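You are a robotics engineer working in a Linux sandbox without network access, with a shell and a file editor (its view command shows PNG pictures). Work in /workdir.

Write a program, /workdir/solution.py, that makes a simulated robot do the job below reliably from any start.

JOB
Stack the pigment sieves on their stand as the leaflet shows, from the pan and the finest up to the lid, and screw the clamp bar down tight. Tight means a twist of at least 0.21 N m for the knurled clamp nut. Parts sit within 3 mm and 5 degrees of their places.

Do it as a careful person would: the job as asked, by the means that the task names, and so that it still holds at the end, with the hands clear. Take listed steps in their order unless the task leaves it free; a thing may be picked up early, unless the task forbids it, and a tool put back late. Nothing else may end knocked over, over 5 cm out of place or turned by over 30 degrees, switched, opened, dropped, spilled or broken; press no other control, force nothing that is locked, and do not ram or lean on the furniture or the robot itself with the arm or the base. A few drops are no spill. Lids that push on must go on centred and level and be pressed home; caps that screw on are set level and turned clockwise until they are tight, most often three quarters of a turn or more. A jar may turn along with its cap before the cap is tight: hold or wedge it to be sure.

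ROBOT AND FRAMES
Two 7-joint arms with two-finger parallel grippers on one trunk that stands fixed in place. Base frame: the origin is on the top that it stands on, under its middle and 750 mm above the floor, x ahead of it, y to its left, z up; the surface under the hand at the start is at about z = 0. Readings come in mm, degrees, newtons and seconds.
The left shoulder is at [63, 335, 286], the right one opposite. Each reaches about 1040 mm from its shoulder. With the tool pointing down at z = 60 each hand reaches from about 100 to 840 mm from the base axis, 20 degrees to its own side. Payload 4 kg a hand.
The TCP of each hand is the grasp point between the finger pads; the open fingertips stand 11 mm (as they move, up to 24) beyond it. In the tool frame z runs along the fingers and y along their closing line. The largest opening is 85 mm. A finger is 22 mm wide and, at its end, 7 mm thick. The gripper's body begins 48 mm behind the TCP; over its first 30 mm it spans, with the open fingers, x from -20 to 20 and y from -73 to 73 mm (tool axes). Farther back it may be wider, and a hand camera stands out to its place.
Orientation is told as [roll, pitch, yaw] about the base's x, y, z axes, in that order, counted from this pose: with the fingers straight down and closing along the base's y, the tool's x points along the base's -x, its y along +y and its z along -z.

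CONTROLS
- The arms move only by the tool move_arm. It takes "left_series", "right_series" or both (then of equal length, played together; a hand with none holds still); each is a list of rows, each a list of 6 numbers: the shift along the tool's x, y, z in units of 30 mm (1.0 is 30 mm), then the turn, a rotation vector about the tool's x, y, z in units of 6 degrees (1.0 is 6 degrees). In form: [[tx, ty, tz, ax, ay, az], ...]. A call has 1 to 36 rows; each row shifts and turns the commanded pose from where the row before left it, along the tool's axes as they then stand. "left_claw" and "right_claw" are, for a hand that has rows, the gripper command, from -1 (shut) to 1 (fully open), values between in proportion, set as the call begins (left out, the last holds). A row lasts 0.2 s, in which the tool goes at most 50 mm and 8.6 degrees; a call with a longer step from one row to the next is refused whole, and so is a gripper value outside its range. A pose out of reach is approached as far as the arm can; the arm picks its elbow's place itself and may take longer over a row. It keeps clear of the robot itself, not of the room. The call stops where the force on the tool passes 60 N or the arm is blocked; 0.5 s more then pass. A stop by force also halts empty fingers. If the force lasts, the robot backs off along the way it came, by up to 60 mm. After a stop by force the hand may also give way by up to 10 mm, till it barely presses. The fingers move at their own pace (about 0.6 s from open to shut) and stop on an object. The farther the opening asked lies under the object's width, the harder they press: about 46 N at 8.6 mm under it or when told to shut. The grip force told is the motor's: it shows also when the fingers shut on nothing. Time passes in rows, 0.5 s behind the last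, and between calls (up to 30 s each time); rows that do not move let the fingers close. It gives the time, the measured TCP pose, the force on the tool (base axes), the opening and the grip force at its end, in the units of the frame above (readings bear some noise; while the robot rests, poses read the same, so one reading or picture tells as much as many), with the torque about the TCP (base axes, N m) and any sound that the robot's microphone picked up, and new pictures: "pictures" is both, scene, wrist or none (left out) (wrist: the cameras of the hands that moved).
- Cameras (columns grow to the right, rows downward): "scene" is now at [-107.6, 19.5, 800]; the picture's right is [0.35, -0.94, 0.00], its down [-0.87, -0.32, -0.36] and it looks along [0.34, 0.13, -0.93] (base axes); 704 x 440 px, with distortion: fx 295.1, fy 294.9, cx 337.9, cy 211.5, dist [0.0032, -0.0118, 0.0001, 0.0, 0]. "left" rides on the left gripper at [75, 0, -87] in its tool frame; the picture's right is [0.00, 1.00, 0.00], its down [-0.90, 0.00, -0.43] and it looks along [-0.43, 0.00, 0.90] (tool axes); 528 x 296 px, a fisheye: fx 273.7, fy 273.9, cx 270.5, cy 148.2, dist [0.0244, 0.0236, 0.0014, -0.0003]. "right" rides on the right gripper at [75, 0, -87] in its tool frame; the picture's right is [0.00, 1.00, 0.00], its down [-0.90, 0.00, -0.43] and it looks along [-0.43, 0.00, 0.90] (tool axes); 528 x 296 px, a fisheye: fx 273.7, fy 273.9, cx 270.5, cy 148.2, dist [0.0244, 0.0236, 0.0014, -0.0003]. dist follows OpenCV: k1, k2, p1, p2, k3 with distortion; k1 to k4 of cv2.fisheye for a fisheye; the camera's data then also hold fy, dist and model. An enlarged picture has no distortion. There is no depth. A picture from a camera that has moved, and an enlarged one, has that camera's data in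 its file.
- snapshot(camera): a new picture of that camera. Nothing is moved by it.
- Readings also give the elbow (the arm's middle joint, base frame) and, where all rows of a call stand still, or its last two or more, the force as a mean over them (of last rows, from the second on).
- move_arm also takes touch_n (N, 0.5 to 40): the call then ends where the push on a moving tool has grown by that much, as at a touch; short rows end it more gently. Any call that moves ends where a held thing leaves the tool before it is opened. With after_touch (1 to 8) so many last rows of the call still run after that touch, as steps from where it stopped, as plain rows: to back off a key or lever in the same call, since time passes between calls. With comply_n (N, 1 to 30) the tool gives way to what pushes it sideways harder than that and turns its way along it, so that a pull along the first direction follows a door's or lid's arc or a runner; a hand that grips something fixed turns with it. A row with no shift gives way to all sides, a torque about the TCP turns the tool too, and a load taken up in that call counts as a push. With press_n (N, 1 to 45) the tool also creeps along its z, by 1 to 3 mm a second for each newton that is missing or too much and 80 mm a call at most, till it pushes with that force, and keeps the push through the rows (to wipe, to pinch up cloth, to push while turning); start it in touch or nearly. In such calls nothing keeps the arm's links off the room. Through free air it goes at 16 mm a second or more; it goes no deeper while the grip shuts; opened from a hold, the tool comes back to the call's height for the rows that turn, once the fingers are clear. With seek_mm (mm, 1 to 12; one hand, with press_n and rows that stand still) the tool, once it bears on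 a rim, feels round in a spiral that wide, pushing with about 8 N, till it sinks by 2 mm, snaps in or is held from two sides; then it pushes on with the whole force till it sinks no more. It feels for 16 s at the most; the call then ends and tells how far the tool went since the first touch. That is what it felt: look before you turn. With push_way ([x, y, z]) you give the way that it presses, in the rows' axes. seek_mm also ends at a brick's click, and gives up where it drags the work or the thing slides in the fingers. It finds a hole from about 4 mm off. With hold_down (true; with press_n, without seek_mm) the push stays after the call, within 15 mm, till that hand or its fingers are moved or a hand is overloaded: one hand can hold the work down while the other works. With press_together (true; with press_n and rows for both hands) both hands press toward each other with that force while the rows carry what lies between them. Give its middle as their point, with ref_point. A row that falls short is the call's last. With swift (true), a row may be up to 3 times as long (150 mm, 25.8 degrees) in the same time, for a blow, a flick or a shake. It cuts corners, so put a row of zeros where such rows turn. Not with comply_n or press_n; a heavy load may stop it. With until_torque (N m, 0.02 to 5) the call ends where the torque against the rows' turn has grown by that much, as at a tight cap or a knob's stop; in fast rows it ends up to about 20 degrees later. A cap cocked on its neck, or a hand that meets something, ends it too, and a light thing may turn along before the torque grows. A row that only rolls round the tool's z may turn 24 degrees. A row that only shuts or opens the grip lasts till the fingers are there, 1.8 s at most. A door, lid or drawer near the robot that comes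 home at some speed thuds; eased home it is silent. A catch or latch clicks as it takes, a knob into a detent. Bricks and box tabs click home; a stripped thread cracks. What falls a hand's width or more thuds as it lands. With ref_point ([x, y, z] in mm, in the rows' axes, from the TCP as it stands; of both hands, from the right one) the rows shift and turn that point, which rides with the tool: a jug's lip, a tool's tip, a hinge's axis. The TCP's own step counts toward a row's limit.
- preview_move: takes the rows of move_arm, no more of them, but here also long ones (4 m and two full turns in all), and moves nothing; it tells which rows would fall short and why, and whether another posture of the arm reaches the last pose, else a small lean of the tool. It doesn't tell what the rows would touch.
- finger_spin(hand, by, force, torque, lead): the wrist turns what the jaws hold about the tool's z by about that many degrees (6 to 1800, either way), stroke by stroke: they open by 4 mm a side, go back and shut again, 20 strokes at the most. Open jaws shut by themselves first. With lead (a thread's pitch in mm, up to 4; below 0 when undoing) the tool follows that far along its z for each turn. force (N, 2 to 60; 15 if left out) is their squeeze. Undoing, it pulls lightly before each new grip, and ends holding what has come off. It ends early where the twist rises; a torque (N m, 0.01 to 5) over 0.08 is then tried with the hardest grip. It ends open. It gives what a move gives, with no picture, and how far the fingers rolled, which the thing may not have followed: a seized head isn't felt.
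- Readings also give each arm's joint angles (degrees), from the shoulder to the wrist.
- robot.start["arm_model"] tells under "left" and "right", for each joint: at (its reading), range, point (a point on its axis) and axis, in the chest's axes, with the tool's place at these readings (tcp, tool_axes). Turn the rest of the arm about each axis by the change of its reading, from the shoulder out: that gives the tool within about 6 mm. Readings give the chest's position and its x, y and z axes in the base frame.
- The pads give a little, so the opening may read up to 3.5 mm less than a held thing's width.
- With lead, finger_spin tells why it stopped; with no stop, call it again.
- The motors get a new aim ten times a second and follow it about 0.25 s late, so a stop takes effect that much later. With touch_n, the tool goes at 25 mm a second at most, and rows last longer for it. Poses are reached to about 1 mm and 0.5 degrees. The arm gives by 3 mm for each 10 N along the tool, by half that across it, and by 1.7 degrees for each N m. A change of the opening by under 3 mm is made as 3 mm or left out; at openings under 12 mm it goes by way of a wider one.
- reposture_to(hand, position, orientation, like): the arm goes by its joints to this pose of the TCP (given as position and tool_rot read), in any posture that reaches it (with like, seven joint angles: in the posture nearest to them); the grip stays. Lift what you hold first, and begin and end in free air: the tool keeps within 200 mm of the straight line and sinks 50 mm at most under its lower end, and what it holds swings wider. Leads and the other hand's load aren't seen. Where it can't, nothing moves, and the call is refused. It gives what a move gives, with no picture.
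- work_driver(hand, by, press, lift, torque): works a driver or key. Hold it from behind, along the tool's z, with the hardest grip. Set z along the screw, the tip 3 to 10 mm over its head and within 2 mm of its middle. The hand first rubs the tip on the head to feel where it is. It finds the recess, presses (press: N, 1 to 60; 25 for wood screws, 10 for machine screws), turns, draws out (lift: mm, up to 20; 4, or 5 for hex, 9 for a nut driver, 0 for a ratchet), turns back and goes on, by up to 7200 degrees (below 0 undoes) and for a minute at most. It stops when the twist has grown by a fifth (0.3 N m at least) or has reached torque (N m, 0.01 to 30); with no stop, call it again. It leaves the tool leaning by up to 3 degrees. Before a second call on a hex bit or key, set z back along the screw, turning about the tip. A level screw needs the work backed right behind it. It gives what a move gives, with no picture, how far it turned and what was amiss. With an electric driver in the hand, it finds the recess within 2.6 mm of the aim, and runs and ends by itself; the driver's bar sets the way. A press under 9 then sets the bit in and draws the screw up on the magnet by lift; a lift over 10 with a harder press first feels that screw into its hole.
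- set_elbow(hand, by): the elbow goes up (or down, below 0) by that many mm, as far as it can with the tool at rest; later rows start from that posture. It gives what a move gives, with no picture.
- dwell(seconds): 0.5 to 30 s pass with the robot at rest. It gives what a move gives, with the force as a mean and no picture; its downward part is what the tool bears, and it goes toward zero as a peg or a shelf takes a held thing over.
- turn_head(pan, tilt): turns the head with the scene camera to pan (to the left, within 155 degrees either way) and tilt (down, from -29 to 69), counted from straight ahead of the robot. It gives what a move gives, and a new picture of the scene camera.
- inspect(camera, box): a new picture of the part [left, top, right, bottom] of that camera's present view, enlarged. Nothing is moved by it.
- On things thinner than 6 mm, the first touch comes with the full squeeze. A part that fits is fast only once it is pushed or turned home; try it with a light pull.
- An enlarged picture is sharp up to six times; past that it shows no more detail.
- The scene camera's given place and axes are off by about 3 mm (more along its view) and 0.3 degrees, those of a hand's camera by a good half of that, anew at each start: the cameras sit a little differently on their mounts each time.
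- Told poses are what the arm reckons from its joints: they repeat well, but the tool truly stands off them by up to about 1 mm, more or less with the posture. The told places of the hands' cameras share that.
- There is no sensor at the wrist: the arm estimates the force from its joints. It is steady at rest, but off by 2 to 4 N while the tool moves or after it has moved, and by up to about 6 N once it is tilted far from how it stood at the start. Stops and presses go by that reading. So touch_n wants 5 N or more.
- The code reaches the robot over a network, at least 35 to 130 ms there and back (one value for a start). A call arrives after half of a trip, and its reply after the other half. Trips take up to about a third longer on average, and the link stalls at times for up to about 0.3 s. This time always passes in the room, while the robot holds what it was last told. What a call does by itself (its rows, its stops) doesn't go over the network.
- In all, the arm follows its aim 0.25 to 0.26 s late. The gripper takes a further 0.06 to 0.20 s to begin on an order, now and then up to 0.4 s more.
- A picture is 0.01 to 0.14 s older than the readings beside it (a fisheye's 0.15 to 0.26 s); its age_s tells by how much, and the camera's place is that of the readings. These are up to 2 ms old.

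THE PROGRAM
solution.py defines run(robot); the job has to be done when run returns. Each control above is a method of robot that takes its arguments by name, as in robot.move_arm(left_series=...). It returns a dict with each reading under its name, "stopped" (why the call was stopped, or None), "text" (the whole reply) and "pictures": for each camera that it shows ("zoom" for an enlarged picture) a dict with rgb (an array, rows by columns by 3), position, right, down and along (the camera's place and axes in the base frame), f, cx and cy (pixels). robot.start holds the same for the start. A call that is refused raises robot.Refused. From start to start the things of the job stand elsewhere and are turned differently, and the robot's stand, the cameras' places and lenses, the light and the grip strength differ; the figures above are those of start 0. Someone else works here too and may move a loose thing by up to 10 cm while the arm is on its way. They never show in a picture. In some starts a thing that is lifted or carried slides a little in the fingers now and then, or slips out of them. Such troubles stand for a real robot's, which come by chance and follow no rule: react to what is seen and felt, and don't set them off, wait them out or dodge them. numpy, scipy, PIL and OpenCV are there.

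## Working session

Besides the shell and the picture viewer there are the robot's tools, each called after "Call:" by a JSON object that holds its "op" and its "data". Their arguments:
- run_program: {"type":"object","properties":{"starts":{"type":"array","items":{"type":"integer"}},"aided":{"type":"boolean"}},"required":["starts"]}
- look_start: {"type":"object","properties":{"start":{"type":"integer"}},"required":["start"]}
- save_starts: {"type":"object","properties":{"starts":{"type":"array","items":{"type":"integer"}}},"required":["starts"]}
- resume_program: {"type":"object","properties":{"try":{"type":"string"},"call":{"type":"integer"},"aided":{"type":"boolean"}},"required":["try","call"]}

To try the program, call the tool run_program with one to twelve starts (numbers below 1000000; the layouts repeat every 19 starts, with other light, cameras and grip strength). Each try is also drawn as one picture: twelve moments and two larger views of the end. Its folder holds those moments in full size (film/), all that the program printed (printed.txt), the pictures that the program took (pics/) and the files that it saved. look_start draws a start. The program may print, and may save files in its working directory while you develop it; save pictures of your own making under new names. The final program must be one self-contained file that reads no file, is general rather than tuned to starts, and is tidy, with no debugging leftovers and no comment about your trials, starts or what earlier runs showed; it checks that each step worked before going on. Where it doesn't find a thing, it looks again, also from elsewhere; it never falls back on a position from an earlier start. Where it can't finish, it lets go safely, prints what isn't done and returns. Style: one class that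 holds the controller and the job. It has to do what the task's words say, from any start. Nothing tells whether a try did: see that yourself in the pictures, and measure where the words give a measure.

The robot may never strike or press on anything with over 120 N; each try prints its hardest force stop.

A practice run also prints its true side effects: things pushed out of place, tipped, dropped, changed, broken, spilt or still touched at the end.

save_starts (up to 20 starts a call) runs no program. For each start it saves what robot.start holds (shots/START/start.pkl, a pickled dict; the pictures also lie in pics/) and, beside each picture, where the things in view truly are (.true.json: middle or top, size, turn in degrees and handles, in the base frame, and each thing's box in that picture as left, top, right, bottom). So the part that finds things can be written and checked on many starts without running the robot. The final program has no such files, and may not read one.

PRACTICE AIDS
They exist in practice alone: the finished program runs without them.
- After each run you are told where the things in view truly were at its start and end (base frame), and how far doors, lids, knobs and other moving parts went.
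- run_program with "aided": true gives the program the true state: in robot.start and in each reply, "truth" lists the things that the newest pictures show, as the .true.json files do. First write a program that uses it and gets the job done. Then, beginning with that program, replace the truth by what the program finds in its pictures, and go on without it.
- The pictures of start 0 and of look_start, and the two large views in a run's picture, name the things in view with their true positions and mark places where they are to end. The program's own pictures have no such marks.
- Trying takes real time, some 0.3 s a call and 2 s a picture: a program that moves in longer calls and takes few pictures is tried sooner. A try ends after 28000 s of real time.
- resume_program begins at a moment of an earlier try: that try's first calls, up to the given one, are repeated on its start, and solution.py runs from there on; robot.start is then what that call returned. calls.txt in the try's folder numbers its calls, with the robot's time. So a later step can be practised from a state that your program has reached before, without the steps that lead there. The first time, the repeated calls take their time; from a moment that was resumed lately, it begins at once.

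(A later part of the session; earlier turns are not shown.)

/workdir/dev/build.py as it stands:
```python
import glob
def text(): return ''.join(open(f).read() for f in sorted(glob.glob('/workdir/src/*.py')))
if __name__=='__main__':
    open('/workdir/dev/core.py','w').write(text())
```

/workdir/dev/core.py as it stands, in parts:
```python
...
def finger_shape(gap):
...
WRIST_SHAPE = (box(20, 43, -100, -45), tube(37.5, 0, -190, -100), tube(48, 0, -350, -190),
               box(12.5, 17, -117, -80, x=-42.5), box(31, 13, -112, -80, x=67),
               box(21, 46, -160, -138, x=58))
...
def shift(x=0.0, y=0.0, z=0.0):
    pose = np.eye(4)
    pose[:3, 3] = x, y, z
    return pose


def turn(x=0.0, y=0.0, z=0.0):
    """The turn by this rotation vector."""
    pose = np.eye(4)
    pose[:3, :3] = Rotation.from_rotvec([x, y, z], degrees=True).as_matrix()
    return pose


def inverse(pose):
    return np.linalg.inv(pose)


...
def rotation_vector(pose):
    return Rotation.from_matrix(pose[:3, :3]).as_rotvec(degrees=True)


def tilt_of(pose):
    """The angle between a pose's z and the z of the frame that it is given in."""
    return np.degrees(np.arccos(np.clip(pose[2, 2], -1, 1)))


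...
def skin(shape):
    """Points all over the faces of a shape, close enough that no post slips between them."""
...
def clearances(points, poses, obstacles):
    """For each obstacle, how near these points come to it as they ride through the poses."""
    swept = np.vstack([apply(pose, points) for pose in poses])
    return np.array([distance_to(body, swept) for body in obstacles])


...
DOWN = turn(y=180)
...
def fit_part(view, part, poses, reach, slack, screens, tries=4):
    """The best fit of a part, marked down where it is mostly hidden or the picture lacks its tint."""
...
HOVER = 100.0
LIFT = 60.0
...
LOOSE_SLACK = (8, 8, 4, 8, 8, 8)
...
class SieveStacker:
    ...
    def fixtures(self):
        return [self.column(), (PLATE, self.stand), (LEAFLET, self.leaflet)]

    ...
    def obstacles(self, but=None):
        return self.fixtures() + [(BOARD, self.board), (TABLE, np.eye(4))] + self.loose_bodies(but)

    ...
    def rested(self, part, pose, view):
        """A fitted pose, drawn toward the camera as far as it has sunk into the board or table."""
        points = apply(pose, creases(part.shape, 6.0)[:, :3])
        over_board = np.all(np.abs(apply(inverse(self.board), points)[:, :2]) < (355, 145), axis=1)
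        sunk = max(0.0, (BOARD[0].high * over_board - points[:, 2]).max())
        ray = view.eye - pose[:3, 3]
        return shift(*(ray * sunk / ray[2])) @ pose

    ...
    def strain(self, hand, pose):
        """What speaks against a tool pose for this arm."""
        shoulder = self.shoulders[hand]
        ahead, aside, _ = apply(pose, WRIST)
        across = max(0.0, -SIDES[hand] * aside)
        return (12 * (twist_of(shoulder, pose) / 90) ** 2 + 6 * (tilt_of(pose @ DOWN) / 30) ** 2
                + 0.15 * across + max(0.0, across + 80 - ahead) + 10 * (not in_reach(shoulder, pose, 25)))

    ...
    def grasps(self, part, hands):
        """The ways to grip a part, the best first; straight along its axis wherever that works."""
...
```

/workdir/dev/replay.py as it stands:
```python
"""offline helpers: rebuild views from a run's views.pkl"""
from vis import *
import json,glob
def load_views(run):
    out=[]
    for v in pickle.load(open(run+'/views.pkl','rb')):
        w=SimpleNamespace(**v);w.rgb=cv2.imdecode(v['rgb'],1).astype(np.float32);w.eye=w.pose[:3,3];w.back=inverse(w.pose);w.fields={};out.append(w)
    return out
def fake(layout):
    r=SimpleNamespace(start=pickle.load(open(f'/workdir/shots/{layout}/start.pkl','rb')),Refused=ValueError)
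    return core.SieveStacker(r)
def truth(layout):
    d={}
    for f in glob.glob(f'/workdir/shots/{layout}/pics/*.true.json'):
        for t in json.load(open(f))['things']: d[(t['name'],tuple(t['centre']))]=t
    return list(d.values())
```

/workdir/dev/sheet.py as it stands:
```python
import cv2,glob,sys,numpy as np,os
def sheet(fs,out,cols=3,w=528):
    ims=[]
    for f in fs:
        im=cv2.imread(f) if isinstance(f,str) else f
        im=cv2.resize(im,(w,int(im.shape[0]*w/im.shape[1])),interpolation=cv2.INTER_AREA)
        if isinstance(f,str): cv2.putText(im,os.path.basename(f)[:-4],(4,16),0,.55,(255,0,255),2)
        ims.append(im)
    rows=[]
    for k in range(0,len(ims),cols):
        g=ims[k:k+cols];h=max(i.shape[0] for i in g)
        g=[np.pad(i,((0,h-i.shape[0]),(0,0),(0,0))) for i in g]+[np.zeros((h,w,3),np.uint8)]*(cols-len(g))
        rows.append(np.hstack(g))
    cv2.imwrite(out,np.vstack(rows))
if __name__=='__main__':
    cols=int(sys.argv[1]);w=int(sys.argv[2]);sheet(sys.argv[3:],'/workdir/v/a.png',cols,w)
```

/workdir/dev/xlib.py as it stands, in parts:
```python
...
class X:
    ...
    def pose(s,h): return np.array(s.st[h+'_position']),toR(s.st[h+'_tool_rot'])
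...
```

```bash
cd /workdir/dev && export OMP_NUM_THREADS=1 OPENBLAS_NUM_THREADS=1 && cat vis.py | head -30 && python3 - <<'X'
from replay import *
V=load_views('../runs/018_start55')
j=fake(17)
v=[v for v in V if v.n==47][0]
j.stand,j.board,j.leaflet=v.stand,v.board,v.leaflet
for p in j.parts[:7]: p.seated=True
bar=j.parts[7];j.hand='right'
j.parts[9].pose=shift(627,76,18)
print(v.board)
for n in (46,47,48,49):
    v=[v for v in V if v.n==n][0]
    j.tool=lambda h=None: v.tool
    bar.pose=shift(620,-50,17)@turn(z=90)
    fit=fit_part(v,bar,[bar.pose],22,LOOSE_SLACK,[*j.fixtures(),(finger_shape(v.gap),v.tool)],6)
    bar.pose=j.rested(bar,fit.pose,v)
    print(n,fit.score,fit.pose[:3,3],bar.pose[:3,3],rotation_vector(inverse(turn(z=90))@bar.pose))
    for h,g in j.grasps(bar,['right']):
        pts=skin(finger_shape(bar.opening)+WRIST_SHAPE)
        print('   ',g[:3,3],round(tilt_of(g@DOWN)),bar.opening,clearances(pts,[g @ shift(z=-back) for back in (0, 25, 60, HOVER)] + [shift(z=LIFT) @ g],j.obstacles()),j.strain(h,g))
X
```

```text
import sys,pickle,time;sys.path.insert(0,'/workdir/dev')
import build;open('/workdir/dev/core.py','w').write(build.text())
import core
from core import *
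from sheet import sheet
np.set_printoptions(precision=2,suppress=True,linewidth=200)
def draw(view,bodies,screens=(),im=None,col=(255,0,255),up=1,step=2.0):
    if im is None:
        im=np.ascontiguousarray(view.rgb[:,:,::-1].astype(np.uint8))
        if up!=1: im=cv2.resize(im,None,fx=up,fy=up,interpolation=cv2.INTER_CUBIC)
    for b in bodies:
        _,px,_=image_edges(view,b,step,screens)
        for u in (px+.5)*up-.5:
            if abs(u).max()<5000: cv2.circle(im,(int(u[0]*16),int(u[1]*16)),16,col,-1,cv2.LINE_AA,4)
    return im
def label(im,s,y=22): cv2.putText(im,s,(5,y),0,.7,(0,0,0),4);cv2.putText(im,s,(5,y),0,.7,(255,255,255),1);return im
def shape_of(n): return core.PAN if 'pan' in n else core.LID if 'lid' in n else core.BAR if 'bar' in n else core.NUT if 'nut' in n else core.STAND if 'stand' in n else core.SIEVE
def tilts(*ts):
    return [np.eye(4)]+[turn(t*np.cos(a),t*np.sin(a)) for t in ts for a in np.linspace(0,2*np.pi,12,False)]
[[ -0.    -1.     0.   505.67]
 [  1.    -0.     0.   -50.75]
 [  0.     0.     1.     0.  ]
 [  0.     0.     0.     1.  ]]
46 0.9541929240265331 [620.67 -51.79  12.96] [620.57 -51.36  17.32] [ 0.39  0.34 -0.19]
    [620.72 -51.23  39.35] 1 40 [  3.33  10.76 273.57   5.12  16.12   8.2   94.92] 5.855345220797417
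    [620.57 -96.22  39.62] 1 40 [ 16.77  10.78 269.42   5.39  16.39   8.2  111.5 ] 6.576100356635703
    [620.87  -6.23  39.08] 1 40 [ 15.63  10.75 277.72   4.85  15.85   8.2   58.9 ] 5.217911308706101
    [ 620.51 -113.22   39.72] 1 40 [ 23.66  10.78 267.86   5.5   16.5    8.2  121.57] 6.8712918831456244
    [620.93  10.77  38.97] 1 40 [ 23.77  10.75 279.28   4.75  15.75   8.2   42.32] 6.891268490619728
    [620.72 -51.23  39.35] 1 40 [  3.33  10.76 273.57   5.12  16.12   8.2  103.38] 20.33096234087272
    [620.64 -76.23  39.5 ] 1 40 [  5.31  10.77 271.27   5.27  16.27   8.2  102.03] 6.245076652646737
    [620.8  -26.23  39.2 ] 1 40 [  4.77  10.76 275.87   4.97  15.97   8.2   78.61] 5.491354268883858
    [620.57 -96.22  39.62] 1 40 [ 16.77  10.78 269.42   5.39  16.39   8.2  139.6 ] 19.04767183016216
    [ 620.51 -113.22   39.72] 1 40 [ 23.66  10.78 267.86   5.5   16.5    8.2  152.64] 18.55399563671994
    [620.87  -6.23  39.08] 1 40 [ 15.63  10.75 277.72   4.85  15.85   8.2   58.9 ] 21.57147491598952
    [620.93  10.77  38.97] 1 40 [ 23.77  10.75 279.28   4.75  15.75   8.2   42.32] 23.92106836111228
    [620.72 -53.97  41.11] 12 40 [  3.2   10.77 272.12   5.21  16.21   8.2  101.63] 7.859360884344436
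    [620.64 -76.23  39.5 ] 1 40 [  5.31  10.77 271.27   5.27  16.27   8.2  125.49] 19.622646316304685
    [620.74 -48.46  41.08] 12 40 [  3.11  10.76 275.81   5.1   16.1    8.2   73.19] 8.609993557006453
    [620.72 -55.84  41.66] 20 40 [  3.19  10.77 270.62   5.14  16.14   8.2  100.84] 10.34639004030908
    [620.8  -26.23  39.2 ] 1 40 [  4.77  10.76 275.87   4.97  15.97   8.2   78.61] 21.026019144902996
    [620.72 -53.97  41.11] 12 40 [  3.2   10.77 272.12   5.21  16.21   8.2  101.63] 19.322851506500857
    [620.75 -46.58  41.6 ] 20 40 [  3.19  10.76 274.97   5.05  16.05   8.2   57.45] 16.34632134638908
    [620.71 -57.78  41.68] 28 40 [  3.27  10.76 268.72   5.04  16.04   8.2  100.48] 13.72953186470334
    [620.72 -55.84  41.66] 20 40 [  3.19  10.77 270.62   5.14  16.14   8.2  100.84] 19.722518813209632
    [620.74 -48.46  41.08] 12 40 [  3.11  10.76 275.81   5.1   16.1    8.2   91.58] 25.81722154105333
    [620.7  -59.81  41.18] 36 40 [  4.18  10.76 266.44   4.92  15.92   8.2  100.64] 17.979090184620905
    [620.71 -57.78  41.68] 28 40 [  3.27  10.76 268.72   5.04  16.04   8.2  100.48] 21.024414640781938
47 0.8573728111733712 [620.17 -50.05  14.72] [620.27 -48.41  19.46] [-1.47  1.85 -0.17]
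    [ 619.5  -109.66   43.47] 2 40 [ 18.85  10.5  267.74   8.45  19.45   8.2  119.18] 6.626263280272738
    [619.56 -92.67  42.92] 2 40 [  8.36  10.39 269.05   7.91  18.91   8.2  109.37] 6.337828099374933
    [619.86  -2.72  40.02] 2 40 [ 17.46  10.23 275.98   5.01  16.01   8.2   55.71] 6.107926331463803
    [619.92  14.27  39.48] 2 40 [ 19.2   10.22 277.29   4.46  15.46   8.2   39.13] 8.443368219888553
    [ 619.5  -109.66   43.47] 2 40 [ 18.85  10.5  267.74   8.45  19.45   8.2  149.84] 19.057900333190894
    [619.79 -22.71  40.67] 2 40 [  4.18  10.23 274.44   5.65  16.65   8.2   75.41] 5.282656246809647
    [619.56 -92.67  42.92] 2 40 [  8.36  10.39 269.05   7.91  18.91   8.2  136.93] 19.556671016796926
    [619.86  -2.72  40.02] 2 40 [ 17.46  10.23 275.98   5.01  16.01   8.2   55.71] 23.183923268451903
    [619.92  14.27  39.48] 2 40 [ 19.2   10.22 277.29   4.46  15.46   8.2   39.13] 26.1885300433514
    [619.79 -22.71  40.67] 2 40 [  4.18  10.23 274.44   5.65  16.65   8.2   75.41] 21.547251848717746
    [619.63 -54.19  43.97] 26 40 [  1.34  10.27 268.04   6.81  17.81   8.2   97.29] 13.022627792974315
    [619.67 -42.99  43.6 ] 22 40 [  1.38  10.25 273.45   6.49  17.49   8.2   56.27] 18.206785828024728
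    [619.64 -56.23  43.53] 34 40 [  1.63  10.29 265.92   6.64  17.64   8.2   97.44] 17.159943571773603
    [619.63 -54.19  43.97] 26 40 [  1.34  10.27 268.04   6.81  17.81   8.2   97.29] 20.746678965024064
    [619.66 -59.36  42.44] 43 40 [  3.28  10.31 263.09   6.46  17.46   8.2   99.01] 22.83901427683189
    [619.64 -56.23  43.53] 34 40 [  1.63  10.29 265.92   6.64  17.64   8.2   97.44] 22.74427880763436
    [619.67 -42.99  43.6 ] 22 40 [  1.38  10.25 273.45   6.49  17.49   8.2   76.58] 37.86738313323882
48 0.9516517355225799 [620.33 -51.7   12.4 ] [620.18 -51.18  17.15] [ 0.73  0.16 -0.18]
    [620.46 -51.12  39.18] 1 40 [  3.19  10.42 273.55   4.83  15.83   8.2   95.06] 5.885777692817718
    [620.32 -96.11  39.31] 1 40 [ 16.64  10.44 269.33   4.95  15.95   8.2  111.56] 6.607863557902962
    [620.6   -6.12  39.06] 1 40 [ 15.55  10.39 277.77   4.7   15.7    8.2   58.68] 5.246784215814214
    [ 620.27 -113.11   39.35] 1 40 [ 23.52  10.45 267.74   5.    16.     8.2  121.6 ] 6.903473477470313
    [620.66  10.88  39.01] 1 40 [ 23.6   10.39 279.37   4.66  15.66   8.2   42.07] 6.784685259813132
    [620.46 -51.12  39.18] 1 40 [  3.19  10.42 273.55   4.83  15.83   8.2  103.18] 20.27998538037869
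    [620.39 -76.11  39.25] 1 40 [  5.16  10.43 271.21   4.9   15.9    8.2  102.13] 6.276284150987241
    [620.54 -26.12  39.11] 1 40 [  4.64  10.4  275.9    4.76  15.76   8.2   78.4 ] 5.5209414178359575
    [620.32 -96.11  39.31] 1 40 [ 16.64  10.44 269.33   4.95  15.95   8.2  139.59] 18.999019669858072
    [ 620.27 -113.11   39.35] 1 40 [ 23.52  10.45 267.74   5.    16.     8.2  152.61] 18.506401238070566
    [620.6   -6.12  39.06] 1 40 [ 15.55  10.39 277.77   4.7   15.7    8.2   58.68] 21.518838657330402
    [620.66  10.88  39.01] 1 40 [ 23.6   10.39 279.37   4.66  15.66   8.2   42.07] 23.73313795132159
    [620.48 -53.86  40.94] 12 40 [  3.07  10.42 272.09   4.85  15.85   8.2  101.41] 7.913433698963924
    [620.5  -48.36  40.92] 12 40 [  2.98  10.41 275.84   4.8   15.8    8.2   73.32] 8.481726168426599
    [620.39 -76.11  39.25] 1 40 [  5.16  10.43 271.21   4.9   15.9    8.2  125.5 ] 19.572876293611994
    [620.54 -26.12  39.11] 1 40 [  4.64  10.4  275.9    4.76  15.76   8.2   78.4 ] 20.974041225186458
    [620.48 -55.74  41.48] 20 40 [  3.07  10.42 270.57   4.78  15.78   8.2  100.63] 10.41405572708403
    [620.48 -53.86  40.94] 12 40 [  3.07  10.42 272.09   4.85  15.85   8.2  101.41] 19.31817840147186
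    [620.51 -46.48  41.45] 20 40 [  3.14  10.41 275.     4.74  15.74   8.2   57.61] 16.20494844314114
    [620.47 -57.68  41.49] 28 40 [  3.17  10.41 268.64   4.69  15.69   8.2  100.28] 13.808925073357681
    [620.48 -55.74  41.48] 20 40 [  3.07  10.42 270.57   4.78  15.78   8.2  100.63] 19.7499576637572
    [620.5  -48.36  40.92] 12 40 [  2.98  10.41 275.84   4.8   15.8    8.2   91.65] 25.589563916730143
    [620.46 -59.7   40.99] 36 40 [  4.07  10.4  266.34   4.57  15.57   8.2  100.45] 18.068416907527205
    [620.47 -57.68  41.49] 28 40 [  3.17  10.41 268.64   4.69  15.69   8.2  100.28] 21.08452047888158
    [620.46 -59.7   40.99] 36 40 [  4.07  10.4  266.34   4.57  15.57   8.2  100.45] 23.357538323123507
    [620.51 -46.48  41.45] 20 40 [  3.14  10.41 275.     4.74  15.74   8.2   78.3 ] 34.91866639545781
49 0.8535944778635406 [620.66 -49.99  15.29] [620.7  -48.41  19.81] [-3.23  1.87 -0.13]
    [ 619.26 -109.66   43.82] 4 40 [ 14.36  10.63 266.     7.98  18.98   8.2  119.55] 6.6139898261523715
    [619.6   -2.71  40.34] 4 40 [ 14.13  10.47 274.21   4.5   15.5    8.2   55.75] 6.107267773396789
    [619.31 -92.67  43.26] 4 40 [  5.38  10.55 267.31   7.43  18.43   8.2  109.77] 6.323698521956
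    [619.65  14.28  39.79] 4 40 [ 14.41  10.46 275.51   3.95  14.95   8.2   39.18] 8.442759514486124
    [ 619.26 -109.66   43.82] 4 40 [ 14.36  10.63 266.     7.98  18.98   8.2  150.16] 19.229501267347263
    [619.6   -2.71  40.34] 4 40 [ 14.13  10.47 274.21   4.5   15.5    8.2   55.75] 23.413668356278173
    [619.31 -92.67  43.26] 4 40 [  5.38  10.55 267.31   7.43  18.43   8.2  137.28] 19.735751196876045
    [619.65  14.28  39.79] 4 40 [ 14.41  10.46 275.51   3.95  14.95   8.2   39.18] 26.42322354075618
    [619.39 -59.35  42.77] 43 40 [  2.5   10.63 261.79   5.97  16.97   8.2   99.06] 23.038830072500218
    [619.39 -59.35  42.77] 43 40 [  2.5   10.63 261.79   5.97  16.97   8.2   99.06] 25.97061871816315
```

```bash
cd /workdir && python3 dev/sheet.py 2 700 runs/018_start55/fit/046.jpg runs/018_start55/fit/047.jpg
```

```text
(no output)
```

View /workdir/v/a.png

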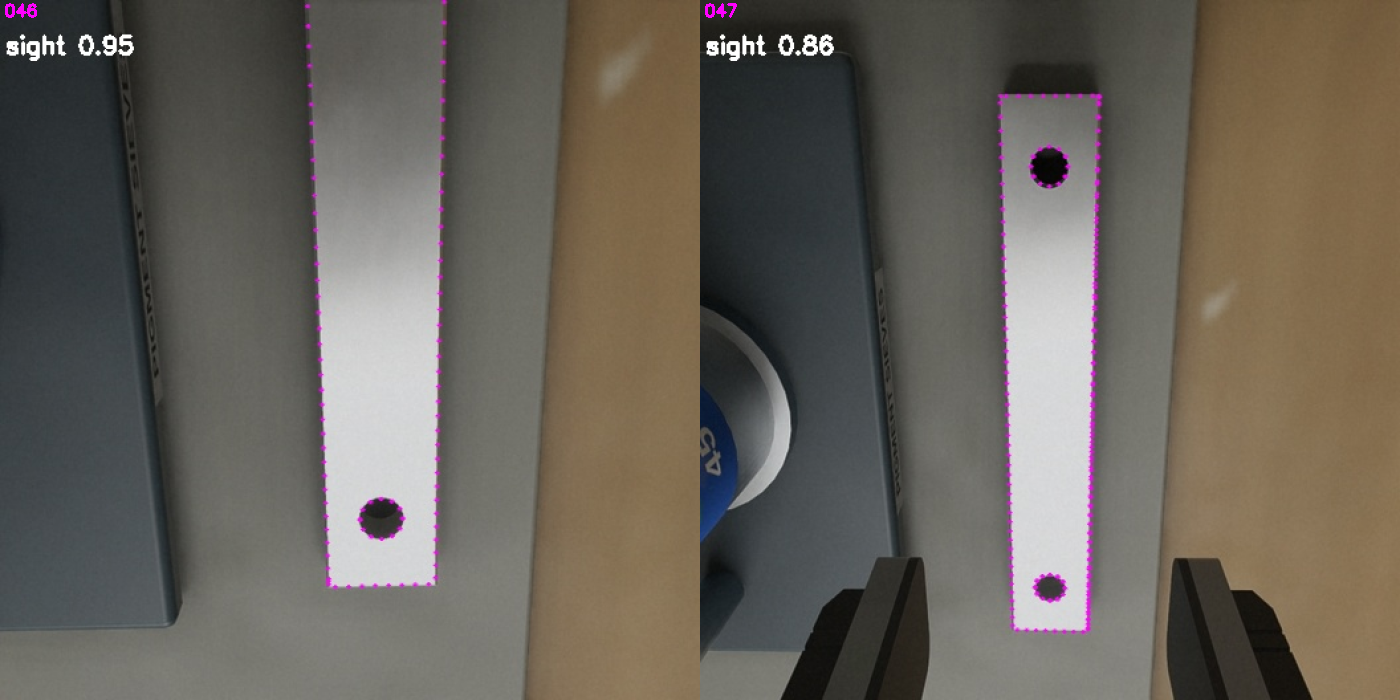

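```bash
cd /workdir && for s in 40 43 47 48 49 52 54 56; do echo == $s; grep -B7 -m1 "> set_down" runs/018_start$s/trace.txt | cut -c1-200; done; grep -h "check_hold held" runs/018_start53/trace.txt | cut -c1-120
```

```text
== 40
 277.0   travel l [377.5 419.  390.6] lean 0 tw -15 gap 64.3 (0.3s)
 280.6   travel r [671.3 -90.7 151.7] lean 6 tw -20 gap 70.4 (0.0s)
 280.6   fit#36 sight 0.81 [663.3 -91.4  23.2] tilt 23.9
 282.5   fit#37 sight 0.78 [663.7 -91.6  22.6] tilt 23.6
 287.1   feel left [-0.2 -0.6  0.1] r [670.5 -92.3  46.1] lean 4 tw -21 gap 70.4 (0.0s)
 290.2    fit#38 check_hold 0.77 [664.3 -91.7  82.5] tilt 24.5
 290.2   check_hold held [-5.2 -0.  23.9] pitch -20.9 meas True (0.2s)
 290.2  > set_down
== 43
 261.7   travel l [379.4 419.9 390.3] lean 0 tw -15 gap 64.0 (0.3s)
 265.0   travel r [ 675.2 -143.6  146.2] lean 7 tw -16 gap 70.0 (0.0s)
 265.0   fit#36 sight 0.77 [ 663.  -143.8   23.2] tilt 25.0
 266.9   fit#37 sight 0.78 [ 662.8 -144.2   22.6] tilt 24.7
 271.4   feel left [-0.  -0.  -0.5] r [ 669.9 -144.2   45.4] lean 5 tw -17 gap 70.0 (0.0s)
 274.7    fit#38 check_hold 0.75 [ 662.8 -144.1   82.8] tilt 25.7
 274.7   check_hold held [-5.7 -0.2 24. ] pitch -20.8 meas True (0.2s)
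 274.7  > set_down
== 47
 133.7   travel r [ 383.1 -420.2  390.4] lean 0 tw 15 gap 64.5 (0.2s)
 136.8   travel l [686.5 299.4 146.5] lean 11 tw 4 gap 70.5 (0.0s)
 136.8   fit#18 sight 0.79 [667.4 305.3  23. ] tilt 21.1
 138.6   fit#19 sight 0.81 [666.9 304.2  21.6] tilt 21.5
 143.0   feel left [ 0.2  0.  -0.5] l [673.4 304.3  43.7] lean 9 tw 3 gap 70.5 (0.0s)
 146.2    fit#20 check_hold 0.81 [667.  304.   82.1] tilt 21.5
 146.2   check_hold held [-2.6  0.1 23. ] pitch -11.8 meas True (0.2s)
 146.2  > set_down
== 48
 138.8   travel r [ 381.7 -420.7  390.7] lean 0 tw 15 gap 64.1 (0.2s)
 142.0   travel l [687.  215.8 145.5] lean 10 tw 10 gap 70.3 (0.0s)
 142.0   fit#18 sight 0.77 [667.5 221.7  23. ] tilt 20.4
 143.9   fit#19 sight 0.83 [667.1 221.7  21.8] tilt 20.6
 148.2   feel left [-0.4 -0.7 -0.6] l [673.8 221.   43.8] lean 9 tw 10 gap 70.3 (0.0s)
 151.3    fit#20 check_hold 0.81 [666.5 221.2  82.2] tilt 20.9
 151.3   check_hold held [-3.3  0.3 23. ] pitch -12.2 meas True (0.1s)
 151.3  > set_down
== 49
 140.8   travel r [ 378.2 -420.7  389.1] lean 0 tw 15 gap 64.0 (0.3s)
 144.1   travel l [682.4 187.5 144.9] lean 6 tw 12 gap 70.5 (0.0s)
 144.1   fit#18 sight 0.81 [671.9 188.5  21.9] tilt 17.3
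 146.2   fit#19 sight 0.83 [671.5 188.4  20.6] tilt 17.8
 150.8   feel left [-0.4  0.3  0. ] l [677.2 188.7  43.5] lean 6 tw 12 gap 70.5 (0.0s)
 154.1    fit#20 check_hold 0.81 [671.8 189.2  81.2] tilt 18.0
 154.1   check_hold held [-3.4 -0.5 23.8] pitch -12.3 meas True (0.2s)
 154.1  > set_down
== 52
 112.5  > pick blue 45 um sieve
 114.9   travel l [237.4 347.4 128.3] lean 35 tw -2 gap 70.3 (0.0s)
 114.9   fit#14 sight 0.81 [175.9 349.1  20.9] tilt 15.6
 116.7   fit#15 sight 0.79 [175.6 349.1  20.6] tilt 15.6
 121.1   feel left [-0.2 -0.2  0.5] l [180.2 348.8  45.6] lean 35 tw -3 gap 70.3 (0.0s)
 124.3    fit#16 check_hold 0.72 [175.4 348.3  80.2] tilt 15.7
 124.3   check_hold held [10.3  0.6 23.4] pitch 50.4 meas True (0.2s)
 124.3  > set_down
== 54
 185.4   travel r [ 379.9 -420.1  390.9] lean 0 tw 15 gap 64.4 (0.2s)
 188.0   travel l [259.8 191.4 144.4] lean 12 tw 5 gap 70.4 (0.0s)
 188.0   fit#27 sight 0.86 [242.  204.9  25.3] tilt 0.7
 189.8   fit#28 sight 0.87 [241.4 205.3  25.1] tilt 0.8
 194.2   feel left [-0.1 -0.8 -0.1] l [243.  203.5  48.3] lean 13 tw 4 gap 70.4 (0.0s)
 197.6    fit#29 check_hold 0.82 [241.2 204.9  85.3] tilt 1.0
 197.6   check_hold held [ 3.2 -0.5 23.4] pitch 11.7 meas True (0.1s)
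 197.6  > set_down
== 56
 267.4    preview_move None ['right hand would fall short: row 8, 9, 10, 11, 12 (row 8: joint 1 at its end (1 is at the shoulder); short by 43.0 mm and 19.0 degrees; another postur']
 267.4   travel FAILED to [329.   49.9 128.9] r [ 518.1 -248.   102.8] lean 18 tw -9 gap 53.2 (0.4s)
 267.4    fit#36 check_hold 0.81 [ 510.5 -248.6   81.8] tilt 18.6
 267.4   check_hold held [-0.7  0.6 22.3] pitch -0.5 meas True (0.2s)
 267.4  > insert green 63 um sieve
 267.4    fit#37 check_hold 0.82 [ 510.5 -248.6   81.8] tilt 18.5
 267.4   check_hold held [-0.6  0.5 22.3] pitch -0.4 meas True (0.2s)
 267.4  > set_down
  88.7   check_hold held [-0.3  0.5 23.2] pitch 0.0 meas True (0.2s)
  95.4   check_hold held [-0.4  0.4 23.1] pitch 0.3 meas True (0.1s)
 141.5   check_hold held [ 0.   0.1 21.3] pitch -0.6 meas True (0.2s)
 148.6   check_hold held [-0.3  0.  21.4] pitch -1.0 meas True (0.1s)
 175.0   check_hold held [ 0.2  0.5 22.4] pitch -0.4 meas True (0.2s)
 181.9   check_hold held [ 0.5  0.4 24.8] pitch -0.3 meas True (0.1s)
 205.3   check_hold held [-0.6  0.5 22.5] pitch -0.3 meas True (0.1s)
 210.4   check_hold held [-0.8  0.3 22.3] pitch -0.2 meas True (0.1s)
 232.8   check_hold held [ 0.1  0.5 22.4] pitch -0.3 meas True (0.2s)
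 239.6   check_hold held [ 0.2  0.4 21.9] pitch -0.4 meas True (0.1s)
 266.9   check_hold held [-0.2  0.  21.3] pitch -0.4 meas True (0.2s)
 275.3   check_hold held [ 0.1 -0.3 25.8] pitch -0.1 meas True (0.1s)
 297.8   check_hold held [-0.4 -0.1 25.8] pitch 0.0 meas True (0.2s)
 303.6   check_hold held [-0.2 -0.1 26. ] pitch -0.7 meas True (0.1s)
 326.2   check_hold held [-0.6  0.4 23.1] pitch -1.2 meas True (0.1s)
 333.1   check_hold held [-0.8  0.  21.7] pitch -0.3 meas True (0.1s)
 359.3   check_hold held [-0.9  0.6 22.7] pitch -0.9 meas True (0.2s)
 364.8   check_hold held [-0.1  0.6 22.8] pitch -0.7 meas True (0.1s)
 387.4   check_hold held [-0.7  0.6 22.4] pitch 0.2 meas True (0.1s)
 393.3   check_hold held [-1.4  0.6 23.2] pitch -0.3 meas True (0.1s)
```

```bash
cd /workdir && awk '/place green/{f=1} f' runs/018_start56/trace.txt | cut -c1-250 | head -34; echo; awk '/DROPPED/{f=1} f' runs/018_start40/trace.txt | cut -c1-220 | head -40
```

```text
 249.9  > place green 63 um sieve
 249.9  > pick green 63 um sieve
 255.1   travel l [381.2 420.  390. ] lean 0 tw -15 gap 64.8 (0.2s)
 257.9   travel r [ 546.1 -245.   136.8] lean 19 tw -9 gap 70.0 (0.0s)
 257.9   fit#31 sight 0.80 [ 511.1 -248.4   22.6] tilt 18.2
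 259.8   fit#32 sight 0.82 [ 510.9 -247.8   22.3] tilt 18.5
 264.2   feel left [-0.3 -0.5 -0. ] r [ 518.  -248.3   42.6] lean 19 tw -9 gap 70.0 (0.0s)
 267.4    fit#33 check_hold 0.80 [ 510.6 -248.6   81.9] tilt 18.6
 267.4   check_hold held [-0.6  0.5 22.2] pitch -0.5 meas True (0.2s)
 267.4  > insert green 63 um sieve
 267.4    preview_move None ['right hand would fall short: row 5, 6, 7, 8, 9 (row 5: joint 1 at its end (1 is at the shoulder); short by 7.0 mm and 1.0 degrees; another posture of ']
 267.4   travel FAILED to [329.5  50.9 128.8] r [ 518.1 -248.   102.8] lean 18 tw -9 gap 53.2 (0.3s)
 267.4    fit#34 check_hold 0.81 [ 510.5 -248.6   81.8] tilt 18.6
 267.4   check_hold held [-0.7  0.5 22.4] pitch -0.5 meas True (0.2s)
 267.4  > insert green 63 um sieve
 267.4    preview_move None ['right hand would fall short: row 7, 8, 9, 10, 11 (row 7: joint 1 at its end (1 is at the shoulder); short by 35.0 mm and 12.0 degrees; another posture']
 267.4   travel FAILED to [329.   50.3 129. ] r [ 518.1 -248.   102.8] lean 18 tw -9 gap 53.2 (0.4s)
 267.4    preview_move None ['right hand would fall short: row 5, 6, 7, 8, 9 (row 5: joint 1 at its end (1 is at the shoulder); short by 8.0 mm and 1.0 degrees; another posture of ']
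 267.4   travel FAILED to [329.9  50.9 129. ] r [ 518.1 -248.   102.8] lean 18 tw -9 gap 53.2 (0.4s)
 267.4    preview_move None ['right hand would fall short: row 5, 6, 7, 8, 9 (row 5: joint 1 at its end (1 is at the shoulder); short by 8.0 mm and 1.0 degrees; another posture of ']
 267.4   travel FAILED to [330.4  50.5 129. ] r [ 518.1 -248.   102.8] lean 18 tw -9 gap 53.2 (0.4s)
 267.4    fit#35 check_hold 0.81 [ 510.5 -248.6   81.8] tilt 18.5
 267.4   check_hold held [-0.7  0.5 22.3] pitch -0.4 meas True (0.2s)
 267.4  > insert green 63 um sieve
 267.4    preview_move None ['right hand would fall short: row 5, 6, 7, 8, 9 (row 5: joint 1 at its end (1 is at the shoulder); short by 10.0 mm and 2.0 degrees; another posture of']
 267.4   travel FAILED to [330.5  50.2 128.9] r [ 518.1 -248.   102.8] lean 18 tw -9 gap 53.2 (0.4s)
 267.4    preview_move None ['right hand would fall short: row 8, 9, 10, 11, 12 (row 8: joint 1 at its end (1 is at the shoulder); short by 43.0 mm and 19.0 degrees; another postur']
 267.4   travel FAILED to [329.   49.9 128.9] r [ 518.1 -248.   102.8] lean 18 tw -9 gap 53.2 (0.4s)
 267.4    fit#36 check_hold 0.81 [ 510.5 -248.6   81.8] tilt 18.6
 267.4   check_hold held [-0.7  0.6 22.3] pitch -0.5 meas True (0.2s)
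 267.4  > insert green 63 um sieve
 267.4    fit#37 check_hold 0.82 [ 510.5 -248.6   81.8] tilt 18.5
 267.4   check_hold held [-0.6  0.5 22.3] pitch -0.4 meas True (0.2s)
 267.4  > set_down

 293.8   check_hold DROPPED (0.0s)
 293.8  > hunt orange 125 um sieve
 296.9   travel r [ 380.3 -420.4  390.9] lean 0 tw 15 gap 70.4 (0.0s)
 298.1   identify orange [680, -188, 19, 16]; second [501, 359, 18, 2] (1.2s)
 298.1  > pick orange 125 um sieve
 302.9   travel r [ 691.9 -187.4  141.8] lean 4 tw -14 gap 70.4 (0.0s)
 302.9   fit#39 sight 0.88 [ 673.1 -190.8   26.3] tilt 147.0
 302.9  > pick orange 125 um sieve
 305.8   travel r [ 635.1 -191.5  141.8] lean 22 tw -16 gap 70.4 (0.0s)
 305.8   fit#40 sight 0.76 [ 674.3 -190.1   23.2] tilt 165.8
 305.8  > pick orange 125 um sieve
 308.5   travel r [ 602.  -189.   118.4] lean 41 tw -25 gap 70.4 (0.0s)
 308.5   fit#41 sight 0.81 [ 673.8 -190.5   20.6] tilt 15.5
 308.5  > pick orange 125 um sieve
 312.1   travel r [ 684.3 -190.7  144.4] lean 4 tw -14 gap 70.4 (0.0s)
 312.1   fit#42 sight 0.86 [ 674.6 -190.8   25.9] tilt 161.9
 312.1  > pick orange 125 um sieve
 315.6   travel r [ 608.1 -194.6  125.8] lean 37 tw -16 gap 70.4 (0.0s)
 315.6   fit#43 sight 0.65 [ 674.6 -190.3   23.4] tilt 168.4
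 317.8   fit#44 sight 0.68 [ 674.  -189.9   22.9] tilt 168.2
 322.7   feel left [-0.1 -0.  -0.1] r [ 665.8 -189.5   42.9] lean 43 tw -24 gap 70.4 (0.0s)
 326.1    fit#45 check_hold 0.72 [ 674.5 -190.5   84. ] tilt 165.9
 326.1   check_hold held [-7.   0.3 20.5] pitch 122.8 meas True (0.1s)
 326.1  > set_down
 332.3   travel r [ 503.4 -226.5  106.2] lean 50 tw -22 gap 52.8 (0.1s)
 332.3    fit#46 check_hold 0.63 [ 482.8 -219.5   99. ] tilt 71.5
 332.3   check_hold held [-8.5  0.5 21.3] pitch 121.3 meas True (0.1s)
 336.2    send stopped: stopped in row 8 (right hand): the force on the tool changed by as much as was asked; the commanded pose now lies on the row's line, as far along as the tool got F [-1.2, 0.9, 2.9] (0.0s)
 336.2   feel left [4.2 0.3 4.3] r [ 504.  -226.5   46.8] lean 50 tw -22 gap 52.8 (0.0s)
 339.8  > pick orange 125 um sieve
 343.8   travel r [ 422.2 -198.   139.8] lean 35 tw -65 gap 70.1 (0.0s)
 343.8  Traceback (most recent call last):
  File "/workdir/dev/trace.py", line 90, in run
    try: go(j) if go else j.run()
                          ~~~~~^^
  File "solution.py", line 1257, in run
    stage()
    ~~~~~^^
  File "solution.py", line 1239, in work
    self.step(part)
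```

```bash
cd /workdir && python3 dev/sheet.py 3 520 runs/018_start40/fit/039.jpg runs/018_start40/fit/040.jpg runs/018_start40/fit/041.jpg runs/018_start40/fit/042.jpg runs/018_start40/fit/045.jpg runs/018_start40/fit/046.jpg; ls runs/018_start40; grep -i -A14 "orange" runs/018_start40/*.txt | grep -v trace.txt | head
```

```text
calls.txt
film
film.png
fit
pics
printed.txt
solution.py
trace.txt
views.pkl
--
```

View /workdir/v/a.png

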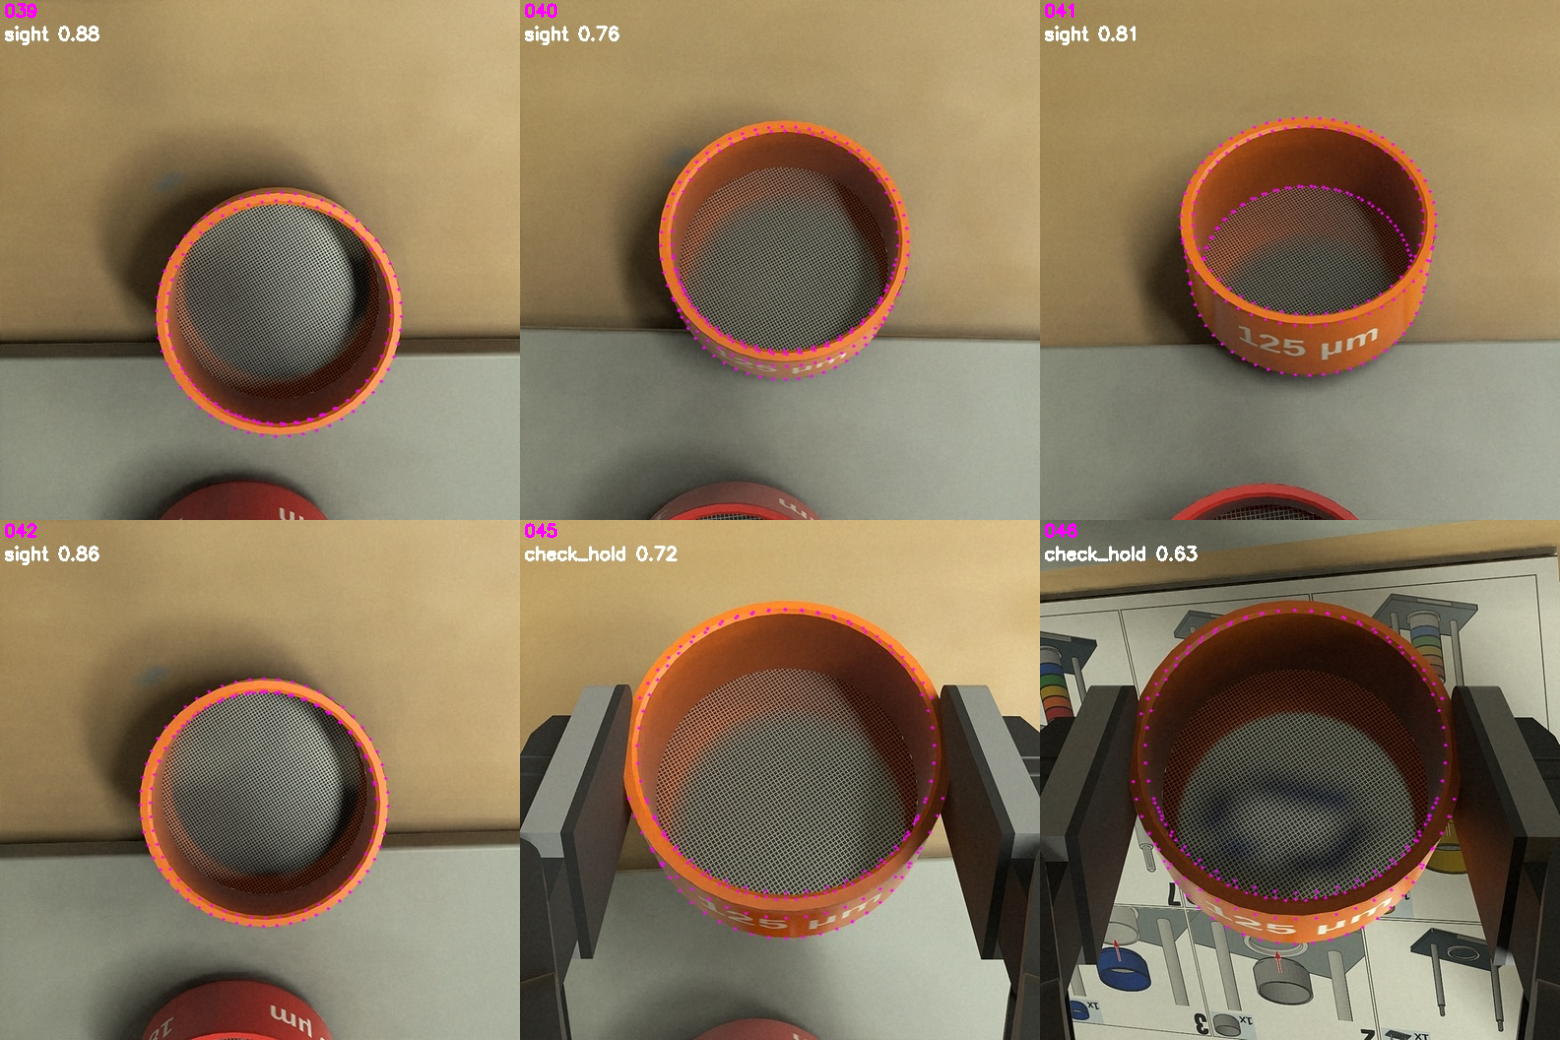

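```bash
cd /workdir && python3 - <<'X'
import pickle,numpy as np
s=pickle.load(open('shots/18/start.pkl','rb'))
for h in ('left','right'):
    m=s['arm_model'][h]
    print(h,[ (j['at'],j['range']) for j in (m['joints'] if 'joints' in m else m)] if isinstance(m,(list,dict)) else m)
    print([(j['point'],j['axis']) for j in m['joints']])
import glob
for l in range(19):
    s=pickle.load(open(f'shots/{l}/start.pkl','rb'));print(l,s['left_joint angles'],s['right_joint angles'])
X
tail -5 runs/018_start56/calls.txt | cut -c1-200; grep -h "preview_move" runs/01[5-8]*/trace.txt | sed 's/.*(row [0-9]*: //' | cut -c1-40 | sed 's/short by.*//' | sort | uniq -c
```

```text
173 278.1 s move_arm
174 279.6 s move_arm
175 279.8 s preview_move
176 280.8 s move_arm
177 280.9 s inspect
     12 joint 1 at its end (1 is at the shoulder
     13 the arm would meet the other arm; short 
    190 the arm would meet the robot's body; shoTraceback (most recent call last):
  File "<stdin>", line 5, in <module>
TypeError: string indices must be integers, not 'str'
```

```bash
cd /workdir && python3 - <<'X'
import pickle,numpy as np
s=pickle.load(open('shots/18/start.pkl','rb'))
for h in ('left','right'):
    m=s['arm_model'][h]
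    for k,v in m.items(): print(h,k,v)
import glob
for l in range(19):
    s=pickle.load(open(f'shots/{l}/start.pkl','rb'));print(l,s['left_joint angles'],s['right_joint angles'])
X
grep -l "joint 1 at" runs/01*/trace.txt; grep -h -m2 "joint 1 at" runs/016*/trace.txt | cut -c1-400;  grep -c "other arm" runs/01[5-8]*/trace.txt | grep -v ":0"
```

```text
left at [-6.47, 20.68, -43.2, 92.23, 14.6, 72.9, 140.73]
left range [[-175.0, 175.0], [-126.0, 126.0], [-175.0, 175.0], [2.0, 145.0], [-175.0, 175.0], [-117.0, 117.0], [-175.0, 175.0]]
left point [[60.0, 330.0, -128.3], [59.4, 335.3, 0.0], [132.5, 350.0, 196.9], [202.8, 353.3, 395.2], [353.6, 222.3, 335.5], [432.0, 158.1, 304.4], [431.8, 157.8, 137.0]]
left axis [[0.0, 0.0, -1.0], [-0.1127, 0.9936, 0.0], [0.351, 0.0398, 0.9355], [0.5542, 0.7965, -0.2418], [0.7405, -0.6045, -0.2938], [0.6322, 0.7748, -0.0008], [-0.0003, -0.0008, -1.0]]
left slides [False, False, False, False, False, False, False]
left tcp [431.7, 157.7, -5.1]
left tool_axes [[-1.0, -0.0011, 0.0003], [-0.0011, 1.0, -0.0008], [-0.0003, -0.0008, -1.0]]
right at [-15.2, 16.08, -48.27, 89.26, 12.23, 80.04, 145.94]
right range [[-175.0, 175.0], [-126.0, 126.0], [-175.0, 175.0], [2.0, 145.0], [-175.0, 175.0], [-117.0, 117.0], [-175.0, 175.0]]
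right point [[60.0, -330.0, -128.3], [58.6, -335.2, 0.0], [113.1, -356.6, 202.2], [166.1, -366.6, 405.7], [332.9, -246.4, 371.1], [419.3, -187.8, 352.9], [419.5, -187.9, 185.5]]
right axis [[0.0, 0.0, 1.0], [0.2623, 0.965, 0.0], [-0.2673, 0.0726, -0.9609], [-0.5174, 0.8304, 0.2067], [-0.8163, -0.5514, 0.1719], [-0.5601, 0.8284, -0.0021], [-0.0021, 0.0011, 1.0]]
right slides [False, False, False, False, False, False, False]
right tcp [419.8, -188.0, 43.4]
right tool_axes [[-1.0, 0.0, -0.0021], [0.0, 1.0, -0.0011], [0.0021, -0.0011, -1.0]]
0 [32.3, 26.8, -8.9, 59.5, 4.0, 93.9, 140.1] [111.5, -37.8, 75.8, 99.3, 36.5, 91.1, 141.5]
1 [46.7, 30.4, 13.2, 53.6, -6.7, 96.6, 144.0] [25.2, 18.9, 59.1, 98.8, -17.1, 72.0, -142.1]
2 [-10.3, 22.0, -30.5, 90.0, 11.6, 71.2, 157.9] [21.8, 11.9, -20.2, 89.1, 4.2, 79.7, 137.7]
3 [-15.8, 9.3, -37.1, 98.6, 5.9, 74.0, 157.4] [-2.3, 19.5, -41.3, 80.5, 12.7, 84.7, 141.5]
4 [26.6, 13.2, -16.6, 85.0, 3.7, 82.2, 136.7] [29.3, 24.8, 68.6, 84.5, -23.0, 86.2, -141.1]
5 [-47.7, 26.0, -76.3, 87.6, 25.2, 86.1, 151.1] [39.5, 12.5, -0.6, 79.8, 0.2, 87.5, 139.9]
6 [-0.5, 11.9, -27.9, 82.3, 5.5, 87.2, 152.8] [-16.1, 15.6, -50.2, 83.5, 12.0, 86.3, 146.2]
7 [-14.3, 25.6, -41.2, 86.9, 17.2, 74.0, 151.2] [7.8, 22.3, -32.4, 82.2, 12.1, 78.9, 139.3]
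8 [17.5, 9.3, -22.4, 88.4, 3.7, 83.1, 140.0] [-27.6, 30.8, -57.4, 81.0, 25.8, 82.0, 150.5]
9 [-14.1, 15.9, -43.2, 98.8, 11.5, 69.8, 148.0] [-0.2, 19.9, -39.2, 81.1, 12.5, 83.4, 141.2]
10 [-4.4, 12.4, -30.5, 93.6, 6.5, 75.7, 152.9] [-36.8, 33.4, -77.1, 85.2, 32.5, 86.9, 140.4]
11 [20.2, 19.5, 41.4, 86.4, -13.0, 79.0, -158.0] [10.6, 35.1, -29.6, 68.9, 16.7, 80.1, 141.5]
12 [-46.9, 30.8, -79.7, 91.6, 30.6, 83.4, 144.9] [5.1, 18.7, -49.7, 80.3, 14.1, 87.3, 126.1]
13 [24.6, 13.0, -18.2, 88.6, 4.1, 79.0, 136.8] [32.2, 29.0, 67.3, 82.7, -26.6, 85.7, -145.6]
14 [36.4, 27.4, -2.7, 58.3, 1.2, 94.3, 141.4] [-46.4, 35.3, -86.7, 89.2, 35.3, 88.7, 139.6]
15 [-54.8, 28.6, -78.1, 101.1, 29.2, 74.6, 149.8] [35.2, 16.8, -8.8, 89.6, 2.6, 73.8, 135.6]
16 [45.6, 35.3, 3.4, 44.7, -1.8, 99.9, 137.0] [-7.8, 30.2, 38.0, 75.4, -18.3, 80.5, -135.1]
17 [38.2, 21.7, 65.6, 82.4, -19.6, 88.3, -153.7] [10.4, 24.0, -29.1, 87.1, 12.1, 72.0, 138.9]
18 [-6.5, 20.7, -43.2, 92.2, 14.6, 72.9, 140.7] [-15.2, 16.1, -48.3, 89.3, 12.2, 80.0, 145.9]
runs/018_start51/trace.txt
runs/018_start56/trace.txt
runs/015_start38/trace.txt:13
```

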